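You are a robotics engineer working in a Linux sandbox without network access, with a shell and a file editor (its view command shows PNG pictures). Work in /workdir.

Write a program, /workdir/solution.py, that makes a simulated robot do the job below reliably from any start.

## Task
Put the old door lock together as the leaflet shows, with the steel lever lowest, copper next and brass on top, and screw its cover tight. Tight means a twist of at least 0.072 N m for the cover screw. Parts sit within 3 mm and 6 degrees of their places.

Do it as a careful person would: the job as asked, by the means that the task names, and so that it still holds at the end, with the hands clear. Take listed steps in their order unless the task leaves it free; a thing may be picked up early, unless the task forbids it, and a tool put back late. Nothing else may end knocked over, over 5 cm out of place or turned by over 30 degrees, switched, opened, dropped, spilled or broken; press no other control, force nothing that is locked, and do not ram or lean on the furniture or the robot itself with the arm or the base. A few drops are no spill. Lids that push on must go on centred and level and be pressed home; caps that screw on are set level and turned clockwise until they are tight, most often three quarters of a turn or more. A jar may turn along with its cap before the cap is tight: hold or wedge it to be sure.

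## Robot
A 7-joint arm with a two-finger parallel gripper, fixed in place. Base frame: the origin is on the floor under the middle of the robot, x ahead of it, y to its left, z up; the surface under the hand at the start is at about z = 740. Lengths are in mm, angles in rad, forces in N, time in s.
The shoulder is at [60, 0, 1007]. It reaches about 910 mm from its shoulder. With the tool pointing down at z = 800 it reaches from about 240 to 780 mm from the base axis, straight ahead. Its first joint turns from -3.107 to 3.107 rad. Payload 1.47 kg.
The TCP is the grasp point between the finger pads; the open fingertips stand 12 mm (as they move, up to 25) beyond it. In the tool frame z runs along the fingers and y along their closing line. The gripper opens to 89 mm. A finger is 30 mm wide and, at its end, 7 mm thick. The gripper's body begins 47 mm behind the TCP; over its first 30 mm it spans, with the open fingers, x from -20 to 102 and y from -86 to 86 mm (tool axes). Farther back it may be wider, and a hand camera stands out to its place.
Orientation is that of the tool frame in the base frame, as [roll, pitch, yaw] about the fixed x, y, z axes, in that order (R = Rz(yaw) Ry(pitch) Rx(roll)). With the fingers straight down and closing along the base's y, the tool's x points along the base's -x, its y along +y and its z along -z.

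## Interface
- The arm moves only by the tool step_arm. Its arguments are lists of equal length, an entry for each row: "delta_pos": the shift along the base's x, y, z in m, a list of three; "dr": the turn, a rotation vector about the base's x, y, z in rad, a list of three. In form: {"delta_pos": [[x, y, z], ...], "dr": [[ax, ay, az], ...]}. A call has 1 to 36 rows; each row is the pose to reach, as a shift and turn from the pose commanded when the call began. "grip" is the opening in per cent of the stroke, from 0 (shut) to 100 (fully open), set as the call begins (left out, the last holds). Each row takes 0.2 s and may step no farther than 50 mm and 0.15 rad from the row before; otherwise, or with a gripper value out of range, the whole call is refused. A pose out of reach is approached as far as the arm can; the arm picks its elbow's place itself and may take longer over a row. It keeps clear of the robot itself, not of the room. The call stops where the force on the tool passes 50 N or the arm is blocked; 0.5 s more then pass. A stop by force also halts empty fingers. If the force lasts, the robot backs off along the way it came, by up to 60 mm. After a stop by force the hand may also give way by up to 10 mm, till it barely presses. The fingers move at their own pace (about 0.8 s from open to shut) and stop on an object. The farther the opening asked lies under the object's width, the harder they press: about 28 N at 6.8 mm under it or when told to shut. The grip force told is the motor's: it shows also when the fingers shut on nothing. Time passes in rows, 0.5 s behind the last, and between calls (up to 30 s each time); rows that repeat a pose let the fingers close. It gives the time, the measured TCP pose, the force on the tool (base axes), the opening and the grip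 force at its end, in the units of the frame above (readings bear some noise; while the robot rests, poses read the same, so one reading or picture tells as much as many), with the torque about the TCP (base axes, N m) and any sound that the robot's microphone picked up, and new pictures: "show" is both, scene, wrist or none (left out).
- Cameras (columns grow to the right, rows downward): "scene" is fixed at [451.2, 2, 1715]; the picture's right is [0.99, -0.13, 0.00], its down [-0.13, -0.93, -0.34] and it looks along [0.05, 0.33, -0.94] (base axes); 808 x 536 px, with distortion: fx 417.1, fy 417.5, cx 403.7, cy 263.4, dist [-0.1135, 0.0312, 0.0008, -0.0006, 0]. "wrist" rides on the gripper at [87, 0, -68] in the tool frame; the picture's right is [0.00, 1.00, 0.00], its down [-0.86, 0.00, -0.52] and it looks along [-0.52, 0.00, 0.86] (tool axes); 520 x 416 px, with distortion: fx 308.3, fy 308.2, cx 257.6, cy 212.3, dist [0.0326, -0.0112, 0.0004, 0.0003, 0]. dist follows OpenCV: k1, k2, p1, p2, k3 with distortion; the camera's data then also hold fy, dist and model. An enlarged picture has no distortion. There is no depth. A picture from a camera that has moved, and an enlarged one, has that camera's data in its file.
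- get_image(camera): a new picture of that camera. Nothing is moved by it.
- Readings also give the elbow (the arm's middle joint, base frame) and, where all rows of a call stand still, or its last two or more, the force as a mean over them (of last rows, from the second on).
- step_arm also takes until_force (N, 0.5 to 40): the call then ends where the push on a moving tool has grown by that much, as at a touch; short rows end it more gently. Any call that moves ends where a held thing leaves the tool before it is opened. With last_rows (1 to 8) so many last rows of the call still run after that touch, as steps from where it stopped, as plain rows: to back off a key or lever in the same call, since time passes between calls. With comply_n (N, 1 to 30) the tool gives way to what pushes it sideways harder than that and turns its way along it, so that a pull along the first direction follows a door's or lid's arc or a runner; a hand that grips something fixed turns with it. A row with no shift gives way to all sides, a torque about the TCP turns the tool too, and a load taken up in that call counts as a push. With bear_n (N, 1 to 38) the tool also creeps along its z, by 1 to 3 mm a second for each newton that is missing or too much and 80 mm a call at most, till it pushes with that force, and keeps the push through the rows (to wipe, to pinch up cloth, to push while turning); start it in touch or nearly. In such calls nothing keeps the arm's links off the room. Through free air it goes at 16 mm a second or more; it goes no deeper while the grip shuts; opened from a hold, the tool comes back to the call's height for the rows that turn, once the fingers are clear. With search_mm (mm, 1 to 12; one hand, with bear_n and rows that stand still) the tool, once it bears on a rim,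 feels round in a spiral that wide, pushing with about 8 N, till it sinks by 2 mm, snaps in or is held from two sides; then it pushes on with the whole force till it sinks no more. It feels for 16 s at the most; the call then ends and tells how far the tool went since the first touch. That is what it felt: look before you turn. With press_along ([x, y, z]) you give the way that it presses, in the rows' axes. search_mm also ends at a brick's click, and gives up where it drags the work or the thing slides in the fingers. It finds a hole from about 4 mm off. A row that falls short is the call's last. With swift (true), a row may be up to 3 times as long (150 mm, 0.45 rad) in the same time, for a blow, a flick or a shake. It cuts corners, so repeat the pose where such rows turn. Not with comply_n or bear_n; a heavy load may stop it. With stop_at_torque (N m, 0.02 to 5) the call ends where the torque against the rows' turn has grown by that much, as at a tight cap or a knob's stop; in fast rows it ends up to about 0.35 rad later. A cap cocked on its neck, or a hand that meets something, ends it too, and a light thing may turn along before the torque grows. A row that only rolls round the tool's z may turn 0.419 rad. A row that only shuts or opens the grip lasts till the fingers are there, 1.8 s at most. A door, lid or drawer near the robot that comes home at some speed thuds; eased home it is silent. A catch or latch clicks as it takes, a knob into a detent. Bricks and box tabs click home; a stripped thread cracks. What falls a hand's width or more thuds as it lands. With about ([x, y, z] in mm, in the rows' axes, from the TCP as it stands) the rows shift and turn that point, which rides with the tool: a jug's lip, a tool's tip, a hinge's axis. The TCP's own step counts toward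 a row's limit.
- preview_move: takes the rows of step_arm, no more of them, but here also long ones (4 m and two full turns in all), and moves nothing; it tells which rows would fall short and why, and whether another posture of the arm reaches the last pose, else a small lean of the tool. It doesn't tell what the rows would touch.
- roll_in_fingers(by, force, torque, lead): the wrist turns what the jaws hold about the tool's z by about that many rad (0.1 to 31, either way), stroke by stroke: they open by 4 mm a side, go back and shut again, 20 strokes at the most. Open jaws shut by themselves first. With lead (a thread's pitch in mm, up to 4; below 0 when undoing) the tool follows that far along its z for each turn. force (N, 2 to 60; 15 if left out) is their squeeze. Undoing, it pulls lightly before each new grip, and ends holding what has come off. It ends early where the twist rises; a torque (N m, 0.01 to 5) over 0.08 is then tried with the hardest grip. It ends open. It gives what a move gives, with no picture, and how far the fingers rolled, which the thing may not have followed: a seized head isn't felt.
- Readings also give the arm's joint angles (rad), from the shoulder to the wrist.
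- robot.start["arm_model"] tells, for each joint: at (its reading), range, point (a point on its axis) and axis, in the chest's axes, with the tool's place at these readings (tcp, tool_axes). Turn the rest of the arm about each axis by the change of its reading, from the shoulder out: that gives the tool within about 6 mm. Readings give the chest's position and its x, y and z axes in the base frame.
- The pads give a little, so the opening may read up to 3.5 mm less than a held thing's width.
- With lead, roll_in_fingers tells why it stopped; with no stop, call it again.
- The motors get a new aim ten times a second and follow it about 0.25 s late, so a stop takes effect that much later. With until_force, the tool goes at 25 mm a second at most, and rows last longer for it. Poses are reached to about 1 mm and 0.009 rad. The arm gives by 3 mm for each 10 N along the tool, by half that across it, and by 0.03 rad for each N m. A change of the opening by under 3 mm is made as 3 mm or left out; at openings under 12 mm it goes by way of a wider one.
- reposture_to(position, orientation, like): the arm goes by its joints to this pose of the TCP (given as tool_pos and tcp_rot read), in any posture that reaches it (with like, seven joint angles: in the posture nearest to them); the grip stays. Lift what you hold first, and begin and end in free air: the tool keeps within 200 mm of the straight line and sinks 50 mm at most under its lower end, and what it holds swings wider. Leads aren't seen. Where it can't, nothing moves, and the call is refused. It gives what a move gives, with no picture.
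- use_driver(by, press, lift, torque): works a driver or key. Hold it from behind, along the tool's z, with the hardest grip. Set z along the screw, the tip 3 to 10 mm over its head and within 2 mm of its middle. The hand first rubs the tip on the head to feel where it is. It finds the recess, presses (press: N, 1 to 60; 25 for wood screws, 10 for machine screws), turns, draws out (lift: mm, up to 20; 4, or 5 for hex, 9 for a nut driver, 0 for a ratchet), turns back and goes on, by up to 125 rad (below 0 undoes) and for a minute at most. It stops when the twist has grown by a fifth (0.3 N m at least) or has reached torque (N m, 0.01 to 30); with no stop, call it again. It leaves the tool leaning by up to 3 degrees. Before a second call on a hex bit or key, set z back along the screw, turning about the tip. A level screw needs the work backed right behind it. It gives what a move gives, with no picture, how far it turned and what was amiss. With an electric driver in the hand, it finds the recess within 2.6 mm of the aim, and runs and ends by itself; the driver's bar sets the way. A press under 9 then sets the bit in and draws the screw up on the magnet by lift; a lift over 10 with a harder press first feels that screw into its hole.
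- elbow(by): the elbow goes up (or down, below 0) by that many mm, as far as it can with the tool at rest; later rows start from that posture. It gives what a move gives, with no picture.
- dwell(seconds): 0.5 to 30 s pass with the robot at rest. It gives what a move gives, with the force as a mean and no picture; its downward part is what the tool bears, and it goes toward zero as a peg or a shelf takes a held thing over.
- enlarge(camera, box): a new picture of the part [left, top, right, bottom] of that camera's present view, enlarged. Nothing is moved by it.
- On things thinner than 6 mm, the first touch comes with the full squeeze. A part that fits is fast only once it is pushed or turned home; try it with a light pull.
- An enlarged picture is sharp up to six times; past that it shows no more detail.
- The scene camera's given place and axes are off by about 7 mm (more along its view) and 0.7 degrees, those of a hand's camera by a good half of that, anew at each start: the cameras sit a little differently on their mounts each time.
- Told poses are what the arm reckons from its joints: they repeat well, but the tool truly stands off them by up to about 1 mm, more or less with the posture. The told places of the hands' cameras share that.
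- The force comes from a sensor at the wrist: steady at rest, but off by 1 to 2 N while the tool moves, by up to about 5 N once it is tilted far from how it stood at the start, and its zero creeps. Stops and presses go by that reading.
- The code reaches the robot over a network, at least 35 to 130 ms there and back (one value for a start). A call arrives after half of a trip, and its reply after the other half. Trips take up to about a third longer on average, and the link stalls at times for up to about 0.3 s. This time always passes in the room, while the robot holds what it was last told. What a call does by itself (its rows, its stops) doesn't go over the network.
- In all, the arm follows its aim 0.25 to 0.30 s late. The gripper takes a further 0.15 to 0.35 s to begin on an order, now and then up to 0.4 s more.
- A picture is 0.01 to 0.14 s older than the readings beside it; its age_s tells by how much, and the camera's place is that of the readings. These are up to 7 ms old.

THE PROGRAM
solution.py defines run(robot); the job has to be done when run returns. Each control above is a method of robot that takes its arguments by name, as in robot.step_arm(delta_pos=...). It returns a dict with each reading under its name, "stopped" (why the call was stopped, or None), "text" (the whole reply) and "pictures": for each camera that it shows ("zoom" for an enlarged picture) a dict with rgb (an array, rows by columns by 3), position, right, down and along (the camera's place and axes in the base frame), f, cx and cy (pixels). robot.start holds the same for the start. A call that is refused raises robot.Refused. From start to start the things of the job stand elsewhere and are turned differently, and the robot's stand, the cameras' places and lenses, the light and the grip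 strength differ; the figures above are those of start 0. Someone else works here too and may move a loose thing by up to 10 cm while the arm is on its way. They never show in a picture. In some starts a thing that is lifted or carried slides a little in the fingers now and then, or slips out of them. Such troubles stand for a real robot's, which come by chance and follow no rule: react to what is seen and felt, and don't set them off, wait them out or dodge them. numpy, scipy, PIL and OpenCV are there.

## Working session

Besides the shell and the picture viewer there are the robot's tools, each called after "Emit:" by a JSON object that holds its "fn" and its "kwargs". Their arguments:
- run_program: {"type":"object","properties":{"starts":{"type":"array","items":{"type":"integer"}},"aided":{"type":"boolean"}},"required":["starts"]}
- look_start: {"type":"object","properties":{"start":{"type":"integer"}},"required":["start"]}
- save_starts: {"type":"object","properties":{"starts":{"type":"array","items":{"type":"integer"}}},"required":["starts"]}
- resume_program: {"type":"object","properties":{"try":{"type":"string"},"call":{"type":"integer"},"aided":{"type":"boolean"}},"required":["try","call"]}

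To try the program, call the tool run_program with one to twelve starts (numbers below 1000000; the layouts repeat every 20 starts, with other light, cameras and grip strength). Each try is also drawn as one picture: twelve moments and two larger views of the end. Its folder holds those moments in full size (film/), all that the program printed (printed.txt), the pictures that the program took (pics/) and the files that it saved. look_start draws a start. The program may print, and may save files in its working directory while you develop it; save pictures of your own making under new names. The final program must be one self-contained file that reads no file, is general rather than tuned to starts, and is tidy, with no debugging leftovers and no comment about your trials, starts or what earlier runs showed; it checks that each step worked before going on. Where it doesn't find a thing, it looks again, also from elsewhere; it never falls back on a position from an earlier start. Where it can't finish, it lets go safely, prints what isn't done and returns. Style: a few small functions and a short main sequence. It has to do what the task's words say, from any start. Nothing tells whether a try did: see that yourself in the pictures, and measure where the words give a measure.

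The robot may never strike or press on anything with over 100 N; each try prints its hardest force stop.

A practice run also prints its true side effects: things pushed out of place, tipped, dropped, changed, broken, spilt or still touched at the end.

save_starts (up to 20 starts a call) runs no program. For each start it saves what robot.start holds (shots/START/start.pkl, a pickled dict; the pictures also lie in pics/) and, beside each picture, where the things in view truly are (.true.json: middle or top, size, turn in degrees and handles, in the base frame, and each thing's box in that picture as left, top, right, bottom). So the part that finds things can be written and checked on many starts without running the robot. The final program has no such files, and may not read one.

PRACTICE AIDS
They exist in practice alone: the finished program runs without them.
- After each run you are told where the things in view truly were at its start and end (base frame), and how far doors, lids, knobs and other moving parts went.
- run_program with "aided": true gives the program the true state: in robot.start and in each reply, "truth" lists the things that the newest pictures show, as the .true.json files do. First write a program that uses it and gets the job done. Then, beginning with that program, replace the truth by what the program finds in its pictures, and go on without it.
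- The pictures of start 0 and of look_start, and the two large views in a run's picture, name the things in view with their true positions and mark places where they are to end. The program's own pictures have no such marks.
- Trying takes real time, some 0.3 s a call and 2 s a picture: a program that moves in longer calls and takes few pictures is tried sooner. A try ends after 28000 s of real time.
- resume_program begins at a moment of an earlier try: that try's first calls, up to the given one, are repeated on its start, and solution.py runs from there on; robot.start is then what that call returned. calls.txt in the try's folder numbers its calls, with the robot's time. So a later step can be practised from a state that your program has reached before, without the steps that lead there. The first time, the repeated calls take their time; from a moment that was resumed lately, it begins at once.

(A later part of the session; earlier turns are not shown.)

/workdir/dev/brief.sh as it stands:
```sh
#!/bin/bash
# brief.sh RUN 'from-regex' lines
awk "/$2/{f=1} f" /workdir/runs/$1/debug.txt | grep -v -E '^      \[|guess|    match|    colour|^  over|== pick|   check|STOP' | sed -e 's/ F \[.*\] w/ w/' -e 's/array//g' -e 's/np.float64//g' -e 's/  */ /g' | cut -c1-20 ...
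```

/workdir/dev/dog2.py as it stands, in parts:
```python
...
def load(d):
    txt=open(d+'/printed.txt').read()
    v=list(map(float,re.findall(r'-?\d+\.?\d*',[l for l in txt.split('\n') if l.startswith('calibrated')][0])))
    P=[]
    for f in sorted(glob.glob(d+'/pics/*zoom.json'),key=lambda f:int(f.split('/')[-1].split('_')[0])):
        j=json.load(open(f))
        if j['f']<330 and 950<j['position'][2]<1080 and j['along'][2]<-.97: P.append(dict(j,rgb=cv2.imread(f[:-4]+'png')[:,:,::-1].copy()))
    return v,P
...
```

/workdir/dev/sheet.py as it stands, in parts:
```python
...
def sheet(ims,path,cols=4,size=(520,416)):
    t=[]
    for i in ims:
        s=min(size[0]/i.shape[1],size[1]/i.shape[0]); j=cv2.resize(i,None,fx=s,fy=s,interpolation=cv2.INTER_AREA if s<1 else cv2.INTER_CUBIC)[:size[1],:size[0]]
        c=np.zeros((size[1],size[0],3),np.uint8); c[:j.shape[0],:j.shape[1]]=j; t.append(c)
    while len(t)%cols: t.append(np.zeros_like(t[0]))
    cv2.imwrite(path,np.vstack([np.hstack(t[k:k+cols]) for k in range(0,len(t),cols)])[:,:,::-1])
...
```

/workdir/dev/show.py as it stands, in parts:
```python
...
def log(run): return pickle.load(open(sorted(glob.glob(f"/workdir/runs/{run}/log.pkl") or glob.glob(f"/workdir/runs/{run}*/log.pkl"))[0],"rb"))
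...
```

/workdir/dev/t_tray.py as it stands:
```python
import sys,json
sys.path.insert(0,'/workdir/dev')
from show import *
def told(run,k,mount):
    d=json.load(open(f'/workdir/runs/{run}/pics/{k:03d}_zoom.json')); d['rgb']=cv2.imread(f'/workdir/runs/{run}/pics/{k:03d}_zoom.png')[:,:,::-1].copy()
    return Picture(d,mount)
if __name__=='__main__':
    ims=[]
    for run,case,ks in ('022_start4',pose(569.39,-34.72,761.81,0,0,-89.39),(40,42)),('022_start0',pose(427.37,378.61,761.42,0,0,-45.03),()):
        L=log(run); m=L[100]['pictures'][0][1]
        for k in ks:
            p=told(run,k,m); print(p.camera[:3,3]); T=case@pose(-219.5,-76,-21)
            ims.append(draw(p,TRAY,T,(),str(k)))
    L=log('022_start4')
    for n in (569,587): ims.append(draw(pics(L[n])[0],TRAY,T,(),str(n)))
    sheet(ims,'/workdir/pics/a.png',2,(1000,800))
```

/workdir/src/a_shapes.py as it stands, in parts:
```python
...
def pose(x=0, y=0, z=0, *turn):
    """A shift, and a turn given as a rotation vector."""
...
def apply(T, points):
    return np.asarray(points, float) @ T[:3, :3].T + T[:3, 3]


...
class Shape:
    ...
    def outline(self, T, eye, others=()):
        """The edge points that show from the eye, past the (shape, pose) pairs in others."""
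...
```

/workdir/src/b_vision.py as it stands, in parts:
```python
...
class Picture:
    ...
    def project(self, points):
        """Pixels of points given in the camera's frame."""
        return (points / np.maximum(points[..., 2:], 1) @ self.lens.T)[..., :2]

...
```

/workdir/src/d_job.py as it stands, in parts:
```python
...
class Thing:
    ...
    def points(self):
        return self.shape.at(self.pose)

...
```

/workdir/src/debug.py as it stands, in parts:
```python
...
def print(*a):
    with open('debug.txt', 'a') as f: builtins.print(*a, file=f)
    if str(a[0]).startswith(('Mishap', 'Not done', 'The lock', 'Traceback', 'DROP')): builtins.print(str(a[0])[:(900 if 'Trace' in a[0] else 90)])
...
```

View /workdir/runs/023_start4/film.png

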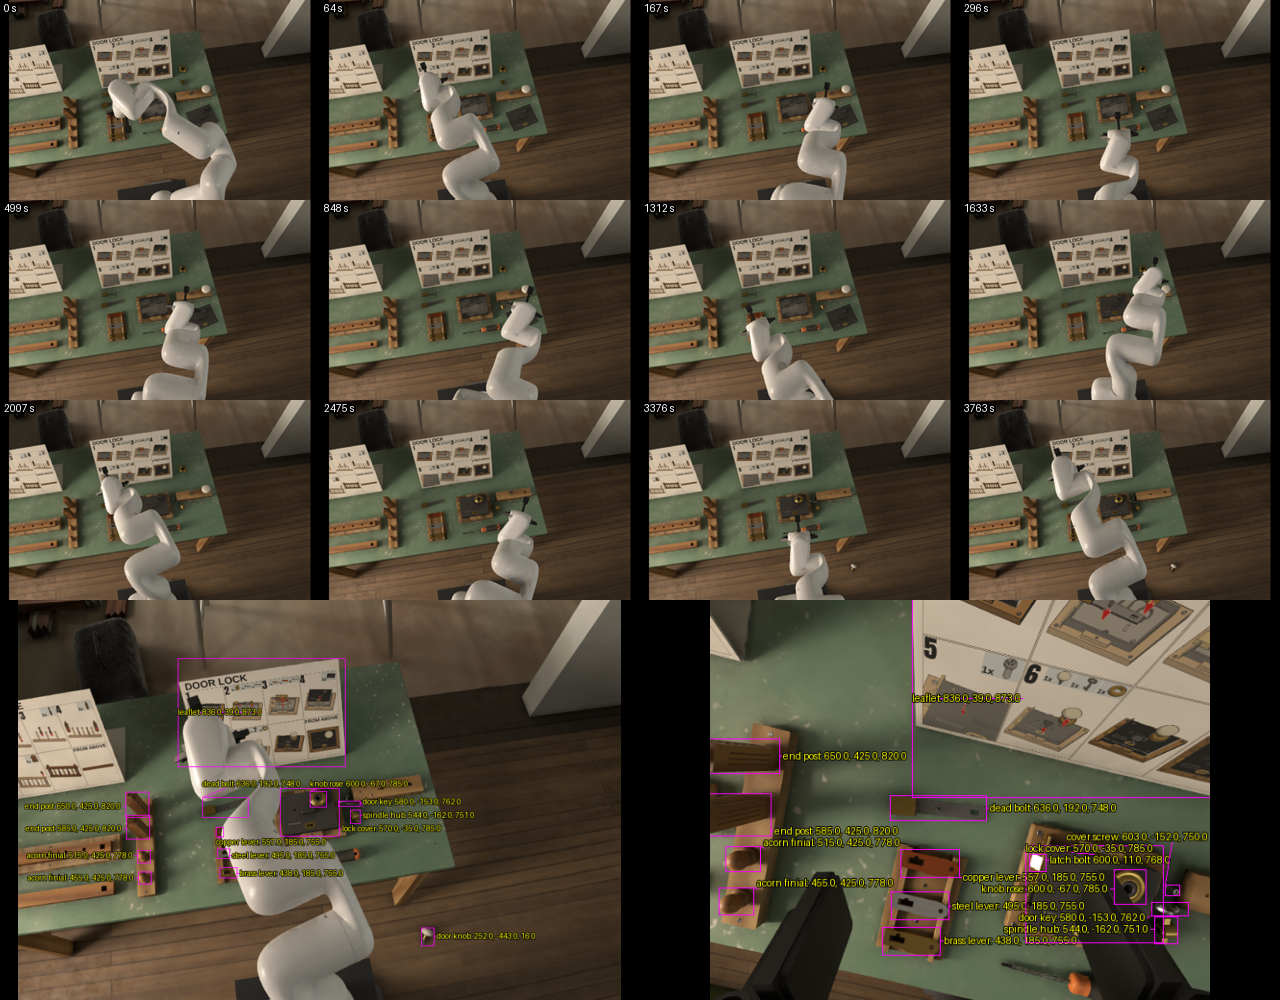

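```bash
cd /workdir; dev/brief.sh 023_start4 'DROP hub' 12; grep -E 'match (hub|key|screw) 0\.[3-9]' runs/023_start4/debug.txt | awk '{print $2,$3,$4,$5,$6,$7,$8,$9,$10}' | sort -k1,1 -k2,2r | awk '{c[$1]++; if(c[$1]<=5)print}'; grep -E '^  found (screw|key|hub)' runs/023_start4/debug.txt | cut -c1-200 | uniq; ls pics | head -50
```

```text
DROP hub onto side 4 [-0.91 -0.42 -0. ]
 plan pinch 39 tip [-0. 0. -0.] pitch 0 slant 0 roll -38 play 9 clash [0, 0, 0] up [-0. 0. 1.]
 lowered -0.76 [-0.26 -0.1 ] t 134.3 w 48.0
 shut 38.8
 held [ 0.05 0.56 -0.26] [0.06 0.09 0.13] t 138.2 w 38.8
== lay hub at [160. -20.] 13 tilt 66 fall 1 lean 66 roll 33 rest [-0.91 -0.42 -0. ]
 lowered 2.83 [2.5 0.14] t 159.8 w 38.8
== spoilt
 found hub (([693., 231., 752.]), -92) [([545.0, -194.0, 751.0], 103.0, 'tilt', 90, [739.0, 763.0])]
 inspected hub None [([545.0, -194.0, 751.0], 103.0, 'tilt', 90, [739.0, 763.0])]
Mishap with the hub: it was not found
 unwind [-0.119, 0.436, 0.595, 1.937, -0.538, 0.461, 0.421]
hub 0.67 [ 697. -227. 751.] [0. 0. 1.]
hub 0.53 [693. 231. 752.] [-1. 0.05 -0. ]
hub 0.51 [693. 231. 751.] [-1. 0.05 -0. ]
hub 0.5 [498. 213. 760.] [-1. -0.01 -0.04] 
hub 0.49 [693. 233. 753.] [-1. 0.05 -0. ]
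screw 0.56 [432. -47. 763.] [ 0.01 -0.99 0.11]
screw 0.54 [755. -72. 773.] [-0.01 1. 0.09] 
screw 0.49 [755. -72. 773.] [-0.01 1. 0.1 ]
screw 0.44 [752. 132. 786.] [0.15 0.99 0.07] 
screw 0.43 [ 540. -197. 745.] [0.97 0.25 0.09]
  found screwdriver (array([433., -54., 754.]), -89) [([433.0, -53.0, 755.0], 91.0, 'tilt', 0, [740.0, 771.0])]
  found hub (array([ 697., -227.,  751.]), 123) [([698.0, -226.0, 750.0], -57.0, 'tilt', 0, [740.0, 759.0])]
  found hub (array([693., 231., 752.]), -92) [([545.0, -194.0, 751.0], 103.0, 'tilt', 90, [739.0, 763.0])]
  found hub (array([498., 213., 760.]), -85) [([545.0, -194.0, 751.0], 103.0, 'tilt', 90, [739.0, 763.0])]
  found hub (array([693., 233., 753.]), -92) [([545.0, -194.0, 751.0], 103.0, 'tilt', 90, [739.0, 763.0])]
  found hub (array([693., 239., 754.]), -89) [([545.0, -194.0, 751.0], 103.0, 'tilt', 90, [739.0, 763.0])]
  found screw (array([432., -47., 763.]), -11) [([603.0, -152.0, 750.0], -61.0, 'tilt', 0, [740.0, 760.0])]
  found screw (array([755., -72., 773.]), 91) [([603.0, -152.0, 750.0], -61.0, 'tilt', 0, [740.0, 760.0])]
  found key None [([580.0, -153.0, 762.0], -91.0, 'tilt', 66, [736.0, 788.0])]
a.png
b.png
c.png
leaf.png
m_scene_0.png
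m_scene_12.png
m_scene_16.png
m_scene_4.png
m_scene_8.png
m_wrist_0.png
m_wrist_10.png
parts.png
regress.txt
```

View /workdir/pics/leaf.png

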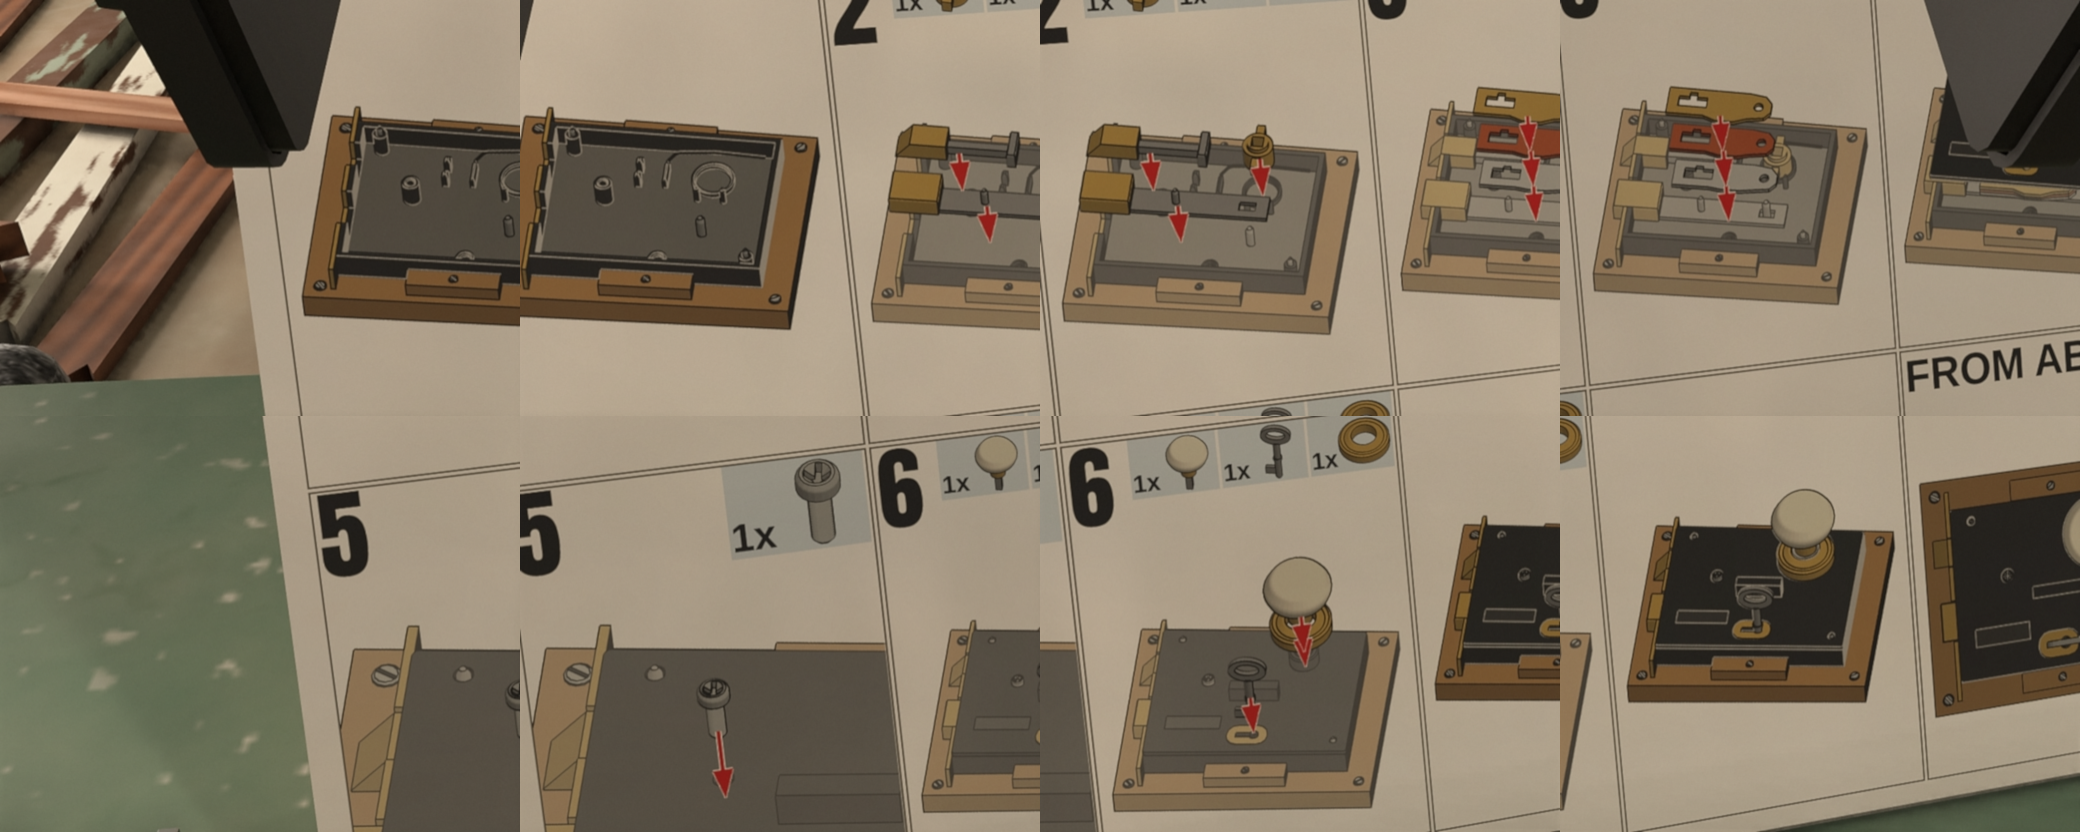

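```bash
cd /workdir; awk '/== spoilt/{f=1} f' runs/023_start4/debug.txt | head -120 | grep -v '^      \[' | cut -c1-220 | head -40
```

```text
== spoilt
  over [160. -20.] 260
    guess HUB [(0.26, 118, -44), (0.26, 116, -44), (0.25, 118, -44), (0.25, 118, -44), (0.25, 116, -44), (0.23, 116, -44), (0.23, 118, -44), (0.22, 116, -44)]
    guess HUB [(0.26, 109, -40), (0.26, 109, -42), (0.25, 109, -40), (0.25, 109, -42), (0.24, -118, 46), (0.23, 109, -40), (0.23, 109, -40), (0.23, -118, 46)]
    guess HUB [(0.25, 101, -38), (0.24, 101, -38), (0.23, -109, 44), (0.23, -109, 44), (0.23, 101, -38), (0.22, 103, -38), (0.22, 103, -38), (0.22, -109, 44)]
    guess HUB [(0.24, 95, -36), (0.24, -103, 40), (0.24, -103, 40), (0.24, 95, -36), (0.23, 95, -36), (0.23, -103, 42), (0.22, -103, 42), (0.22, 95, -36)]
    guess HUB [(0.27, -122, 44), (0.26, 112, -40), (0.26, 105, -38), (0.26, 105, -40), (0.25, 112, -42), (0.25, -124, 46), (0.24, 112, -38), (0.24, -122, 42)]
    guess HUB [(0.27, 112, -40), (0.27, 112, -42), (0.27, -122, 44), (0.26, -124, 46), (0.25, 105, -38), (0.25, 112, -40), (0.24, -122, 44), (0.24, 105, -40)]
    guess HUB [(0.3, -126, 46), (0.27, -124, 42), (0.26, -124, 48), (0.25, -124, 40), (0.23, 114, -38), (0.22, 112, -48), (0.21, 114, -40), (0.21, 107, -50)]
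    guess HUB [(0.28, -126, 44), (0.27, -124, 48), (0.27, -126, 42), (0.23, -124, 38), (0.23, 114, -38), (0.22, 114, -40), (0.21, -124, 52), (0.21, 114, -36)]
    guess HUB [(0.3, -120, 52), (0.29, -116, 52), (0.27, -124, 50), (0.27, 107, -48), (0.25, 103, -34), (0.25, 114, -40), (0.24, -126, 48), (0.24, 112, -48)]
    guess HUB [(0.3, -120, 52), (0.28, -116, 52), (0.27, -124, 50), (0.26, -122, 52), (0.26, -126, 44), (0.26, 109, -48), (0.25, -126, 46), (0.25, 103, -34)]
    guess HUB [(0.25, 116, -44), (0.24, 116, -44), (0.22, -128, 48), (0.22, 116, -44), (0.22, 116, -44), (0.21, 116, -44), (0.21, -128, 48), (0.2, 116, -44)]
    guess HUB [(0.24, 0, -6), (0.23, -124, 50), (0.21, -126, -112), (0.2, -85, -50), (0.2, -126, 48), (0.2, -128, -114), (0.2, -71, -128), (0.19, -105, 24)]
    guess HUB [(0.2, -128, -112), (0.19, -54, -36), (0.19, -126, 50), (0.19, -128, -114), (0.19, -71, -50), (0.19, -122, -63), (0.19, 0, -6), (0.19, -122, -71)]
    guess HUB [(0.24, -132, -122), (0.23, -77, -50), (0.22, -128, -116), (0.21, -126, 50), (0.21, 0, -6), (0.19, 97, -116), (0.19, -50, -120), (0.19, -69, -40)]
    match hub 0.23 [599. -74. 771.] [ 0.43  0.16 -0.89]
    match hub 0.29 [595. -71. 772.] [ 0.12  0.5  -0.86]
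    match hub 0.23 [598. -71. 768.] [ 0.41  0.22 -0.89]
    match hub 0.21 [598. -77. 769.] [ 0.44 -0.06 -0.89]
    match hub 0.25 [597. -71. 772.] [ 0.13  0.99 -0.  ]
    match hub 0.25 [594. -71. 774.] [ 0.04  0.55 -0.83]
  over [240 -90] 260
    guess HUB [(0.3, 38, 24), (0.3, 38, 24), (0.3, 38, 24), (0.29, 38, 24), (0.28, 38, 22), (0.28, 36, 24), (0.28, 38, 24), (0.27, 38, 24)]
    guess HUB [(0.29, 36, 22), (0.28, 34, 22), (0.28, 36, 22), (0.28, 36, 22), (0.28, 36, 22), (0.28, 36, 22), (0.27, 36, 22), (0.26, 36, 22)]
    guess HUB [(0.27, 34, 22), (0.27, 32, 20), (0.26, 34, 20), (0.26, 32, 22), (0.25, 34, 20), (0.25, 34, 20), (0.24, 34, 20), (0.24, 32, 22)]
    guess HUB [(0.25, 32, 20), (0.25, 30, 20), (0.25, 30, 20), (0.25, 32, 20), (0.24, 32, 20), (0.23, 32, 20), (0.23, 32, 20), (0.22, 30, 20)]
    guess HUB [(0.28, 30, 24), (0.28, 30, 22), (0.28, 38, 22), (0.28, 32, 26), (0.28, 30, 20), (0.27, 36, 24), (0.26, 38, 18), (0.26, 36, 24)]
    guess HUB [(0.29, 30, 22), (0.29, 30, 24), (0.28, 30, 20), (0.28, 38, 22), (0.27, 38, 22), (0.27, 38, 18), (0.27, 38, 20), (0.27, 32, 26)]
    guess HUB [(0.27, 36, 12), (0.26, 44, 22), (0.26, 30, 30), (0.25, 44, 24), (0.25, 40, 14), (0.25, 28, 28), (0.25, 32, 12), (0.25, 24, 20)]
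    guess HUB [(0.26, 28, 28), (0.26, 30, 30), (0.26, 34, 12), (0.26, 42, 22), (0.25, 24, 20), (0.25, 26, 26), (0.25, 44, 24), (0.25, 32, 30)]
    guess HUB [(0.3, 34, 30), (0.3, 32, 28), (0.3, 34, 14), (0.29, 32, 14), (0.28, 38, 14), (0.27, 30, 16), (0.27, 28, 26), (0.27, 42, 22)]
    guess HUB [(0.31, 32, 28), (0.3, 34, 30), (0.3, 30, 28), (0.3, 36, 14), (0.29, 34, 14), (0.28, 28, 26), (0.28, 40, 28), (0.28, 42, 24)]
    guess HUB [(0.27, 36, 24), (0.26, 36, 24), (0.26, 36, 24), (0.26, 36, 24), (0.25, 36, 24), (0.25, 36, 24), (0.25, 36, 22), (0.24, 36, 24)]
    guess HUB [(0.21, -79, 63), (0.21, -171, 50), (0.19, -171, 50), (0.19, -126, -38), (0.18, 16, -50), (0.18, 16, -52), (0.18, -87, 54), (0.17, 24, -46)]
    guess HUB [(0.19, -79, 65), (0.19, 24, -48), (0.19, -124, -42), (0.18, 18, -50), (0.18, -171, 44), (0.18, -169, 40), (0.17, -126, -44), (0.17, -160, 18)]
    guess HUB [(0.23, -171, 40), (0.21, -138, 20), (0.2, 24, -50), (0.19, -158, 22), (0.19, 16, -48), (0.19, -160, 18), (0.19, 138, 2), (0.18, -160, 18)]
    match hub 0.23 [ 505. -308.  771.] [-0.42 -0.16  0.89]
```

```bash
cd /workdir/dev; grep -h calibrated ../runs/023_start*/debug.txt; cat > t_diff0.py <<'E'
from t_tray import *
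import glob
for run,case in ('023_start0',pose(427.4,378.6,761.4,0,0,-45)),('023_start4',pose(569.4,-34.7,761.8,0,0,-89.4)):
    out=[]
    for f in sorted(glob.glob(f'/workdir/runs/{run}/pics/*_zoom.json'),key=lambda f:int(f.split('/')[-1].split('_')[0])):
        d=json.load(open(f))
        if d['f']<330 and d['along'][2]<-.97:
            out.append((int(f.split('/')[-1].split('_')[0]),*(int(v) for v in (apply(inv(case),d['position'])+[0,0,21]).round(-1))))
    print(run,out)
E
python3 t_diff0.py; grep -n -E 'DROP|^== (lay|put)' ../runs/023_start4/debug.txt | cut -c1-70; grep -E 'enlarge' ../runs/023_start4/calls.txt | head -3
```

```text
calibrated [427.46 378.55 761.11] -45.05 [ 7.57  4.13 -4.71] [ 0.2   0.13 -0.04]
calibrated [569.43 -34.65 761.7 ] -89.43 [-1.77 -3.19 -1.43] [-0.32 -0.05 -0.  ]
023_start0 [(3, -140, -20, 440), (31, 0, 170, 420), (34, -210, 130, 300), (60, -210, -70, 300), (74, 0, -140, 300), (79, 240, -90, 300), (85, 240, 130, 300), (115, -120, 120, 260), (148, -120, 120, 220), (302, 110, 30, 330), (310, 20, 150, 330), (319, 240, 130, 330), (327, 240, -90, 330), (352, 110, 50, 260), (360, 20, 150, 260), (369, 240, 130, 260), (377, 240, -90, 260), (407, 110, 50, 220), (415, 20, 150, 220), (424, 240, 130, 220), (432, 240, -90, 220), (440, 0, -140, 220), (449, -210, 130, 220), (457, -210, -70, 220), (543, 150, 30, 330), (552, 240, 130, 330), (560, 240, -90, 330), (569, 20, 150, 330), (577, 0, -140, 330), (586, -210, 130, 330), (594, -210, -70, 330), (636, 280, -40, 260), (728, 140, 10, 220), (737, 240, -90, 220), (745, 240, 130, 220), (749, 20, 150, 220), (757, 0, -140, 220), (766, -210, -70, 220), (774, -210, 130, 220), (811, 220, -40, 330), (819, 240, -90, 330), (827, 240, 130, 330), (836, 0, -140, 330), (844, 20, 150, 330), (849, -210, -70, 330),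 (857, -210, 130, 330), (873, 220, -40, 260), (881, 240, -90, 260), (889, 240, 130, 260), (897, 0, -140, 260), (905, 20, 150, 260), (913, -210, -70, 260), (922, -210, 130, 260), (937, 220, -40, 220), (945, 240, -90, 220), (953, 240, 130, 220), (956, 0, -140, 220), (964, 20, 150, 220), (972, -210, -70, 220), (980, -210, 130, 220)]
023_start4 [(3, -150, -20, 440), (30, 0, 170, 420), (33, -210, 130, 300), (59, -210, -70, 300), (67, 0, -140, 300), (71, 240, -90, 300), (76, 240, 130, 300), (104, 160, -20, 260), (115, 240, -90, 260), (125, 240, 130, 260), (135, 0, -140, 260), (145, 20, 150, 260), (155, -210, -70, 260), (165, -210, 130, 260), (182, 160, -20, 220), (191, 240, -90, 220), (200, 240, 130, 220), (209, 0, -140, 220), (218, 20, 150, 220), (227, -210, -70, 220), (236, -210, 130, 220), (253, 160, -20, 330), (261, 240, -90, 330), (270, 240, 130, 330), (279, 0, -140, 330), (287, 20, 150, 330), (296, -210, -70, 330), (305, -210, 130, 330), (321, 160, -20, 260), (330, 240, -90, 260), (339, 240, 130, 260), (347, 0, -140, 260), (356, 20, 150, 260), (364, -210, -70, 260), (373, -210, 130, 260), (480, 120, 30, 220), (488, 20, 150, 220), (496, 240, 130, 220), (505, 240, -90, 220), (513, 0, -140, 220), (521, -210, 130, 220), (529, -210, -70, 220), (549, 120, 30, 330), (557, 20, 150, 330), (565, 240, 130, 330), (574, 240, -90, 330), (582, 0, -140, 330), (590, -210, 130, 330), (598, -210, -70, 330), (618, 120, 30, 260), (626, 20, 150, 260), (634, 240, 130, 260), (642, 240, -90, 260), (650, 0, -140, 260), (659, -210, 130, 260), (667, -210, -70, 260), (700, 280, 180, 220), (726, 280, 180, 330), (742, 300, 160, 260), (820, 210, 30, 220), (828, 240, 130, 220), (833, 240, -90, 220), (842, 20, 150, 220), (848, 0, -140, 220), (856, -210, 130, 220), (865, -210, -70, 220), (880, 210, 30, 330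), (888, 240, 130, 330), (897, 240, -90, 330), (905, 20, 150, 330), (913, 0, -140, 330), (922, -210, 130, 330), (930, -210, -70, 330), (945, 210, 30, 260), (953, 240, 130, 260), (962, 240, -90, 260), (970, 20, 150, 260), (978, 0, -140, 260), (986, -210, 130, 260), (994, -210, -70, 260), (1029, 140, 10, 220), (1031, 240, -90, 220), (1039, 240, 130, 220), (1042, 20, 150, 220), (1045, 0, -140, 220), (1054, -210, -70, 220), (1062, -210, 130, 220), (1077, 140, 10, 330), (1083, 240, -90, 330), (1091, 240, 130, 330), (1099, 20, 150, 330), (1101, 0, -140, 330), (1109, -210, -70, 330), (1118, -210, 130, 330), (1133, 140, 10, 260), (1135, 240, -90, 260), (1143, 240, 130, 260), (1151, 20, 150, 260), (1154, 0, -140, 260), (1162, -210, -70, 260), (1170, -210, 130, 260)]
203:DROP hub onto side 4 [-0.91 -0.42 -0.  ]
216:== lay hub at [160. -20.] 13 tilt 66 fall 1 lean 66 roll 33 rest [
3034:DROP latch bolt onto side 2 [ 0.03  1.   -0.  ]
3047:== lay latch bolt at [-245.  126.] -3 tilt 1 fall 0 lean 18 roll 
3062:== put latch bolt 1468.4
3085:== put cover 1506.3
3112:== put screw 1547.6
3113:DROP screw share 0.25 at [117.  32.  55.]
4046:DROP rose onto side 1 [ 0.  0. -1.]
4059:== lay rose at [280. 180.] -47 tilt 111 fall 41 lean -57 roll -11
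4160:== lay rose at [280. 180.] -47 tilt 63 fall 33 lean -54 roll -112
4352:== lay rose at [260. 180.] -67 tilt 1 fall 0 lean 45 roll 45 rest
4366:== put rose 2330.9
4389:== put knob 2371.2
4390:DROP knob share 0.43 at [211.  34.  92.]
5928:== put key 3241.9
5929:DROP key share 0.44 at [139.   8.  69.]
3 5.0 s enlarge
4 7.5 s enlarge
6 14.6 s enlarge
```

```bash
cd /workdir/dev; cat > t_diff.py <<'E'
from t_tray import *
def strength(p): return norm(np.dstack(p.slopes),axis=2)
def novelty(p,earlier,known):
    H=p.lens@(inv(p.camera)@earlier.camera)[:3,:3]@inv(earlier.lens)
    new=strength(p); old=cv2.warpPerspective(strength(earlier),H,new.shape[::-1],borderValue=255)
    for shape,T in known:
        i=p.outline(shape,T,known)
        u=np.int32(p.project(apply(inv(p.camera)@T,shape.points[i]))+.5); old[u[:,1],u[:,0]]=255
    old=cv2.dilate(old,np.ones((5,5)))
    return np.clip((new-1.5*old)/p.grain-1,0,1)
if __name__=='__main__':
    ims=[]
    for run,a,b,n in ('023_start4',574,261,'SCREW'),('023_start4',565,270,'SCREW'),('023_start4',1083,261,'KEY'),('023_start4',1091,270,'KEY'),('023_start0',819,327,'KEY'),('023_start0',560,327,'KNOB'):
        L=log(run); m=L[100]['pictures'][0][1]; e=[e for e in L if e['shape']==n and e['wary']][0]
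        known=[(globals()[k],P) for k,P in e['others'] if k in globals() and k!='FINGER']
        p,q=told(run,a,m),told(run,b,m); N=novelty(p,q,known)
        im=np.clip(p.rgb*(230/np.percentile(p.rgb,99)),0,255); im=im*(1-N[...,None])+N[...,None]*[255,0,255]; im=np.ascontiguousarray(im.astype(np.uint8))
        B=cv2.GaussianBlur(N,(0,0),10); peaks=np.argwhere((B==cv2.dilate(B,np.ones((31,31))))&(B>.01)); peaks=peaks[np.argsort(-B[tuple(peaks.T)])][:6]
        for k,(r,c) in enumerate(peaks): cv2.putText(im,'%d:%.2f'%(k,B[r,c]),(int(c),int(r)),0,.45,(0,255,255),1)
        ims.append(im)
    sheet(ims,'/workdir/pics/a.png',3,(660,528))
E
python3 t_diff.py
```

```text
(no output)
```

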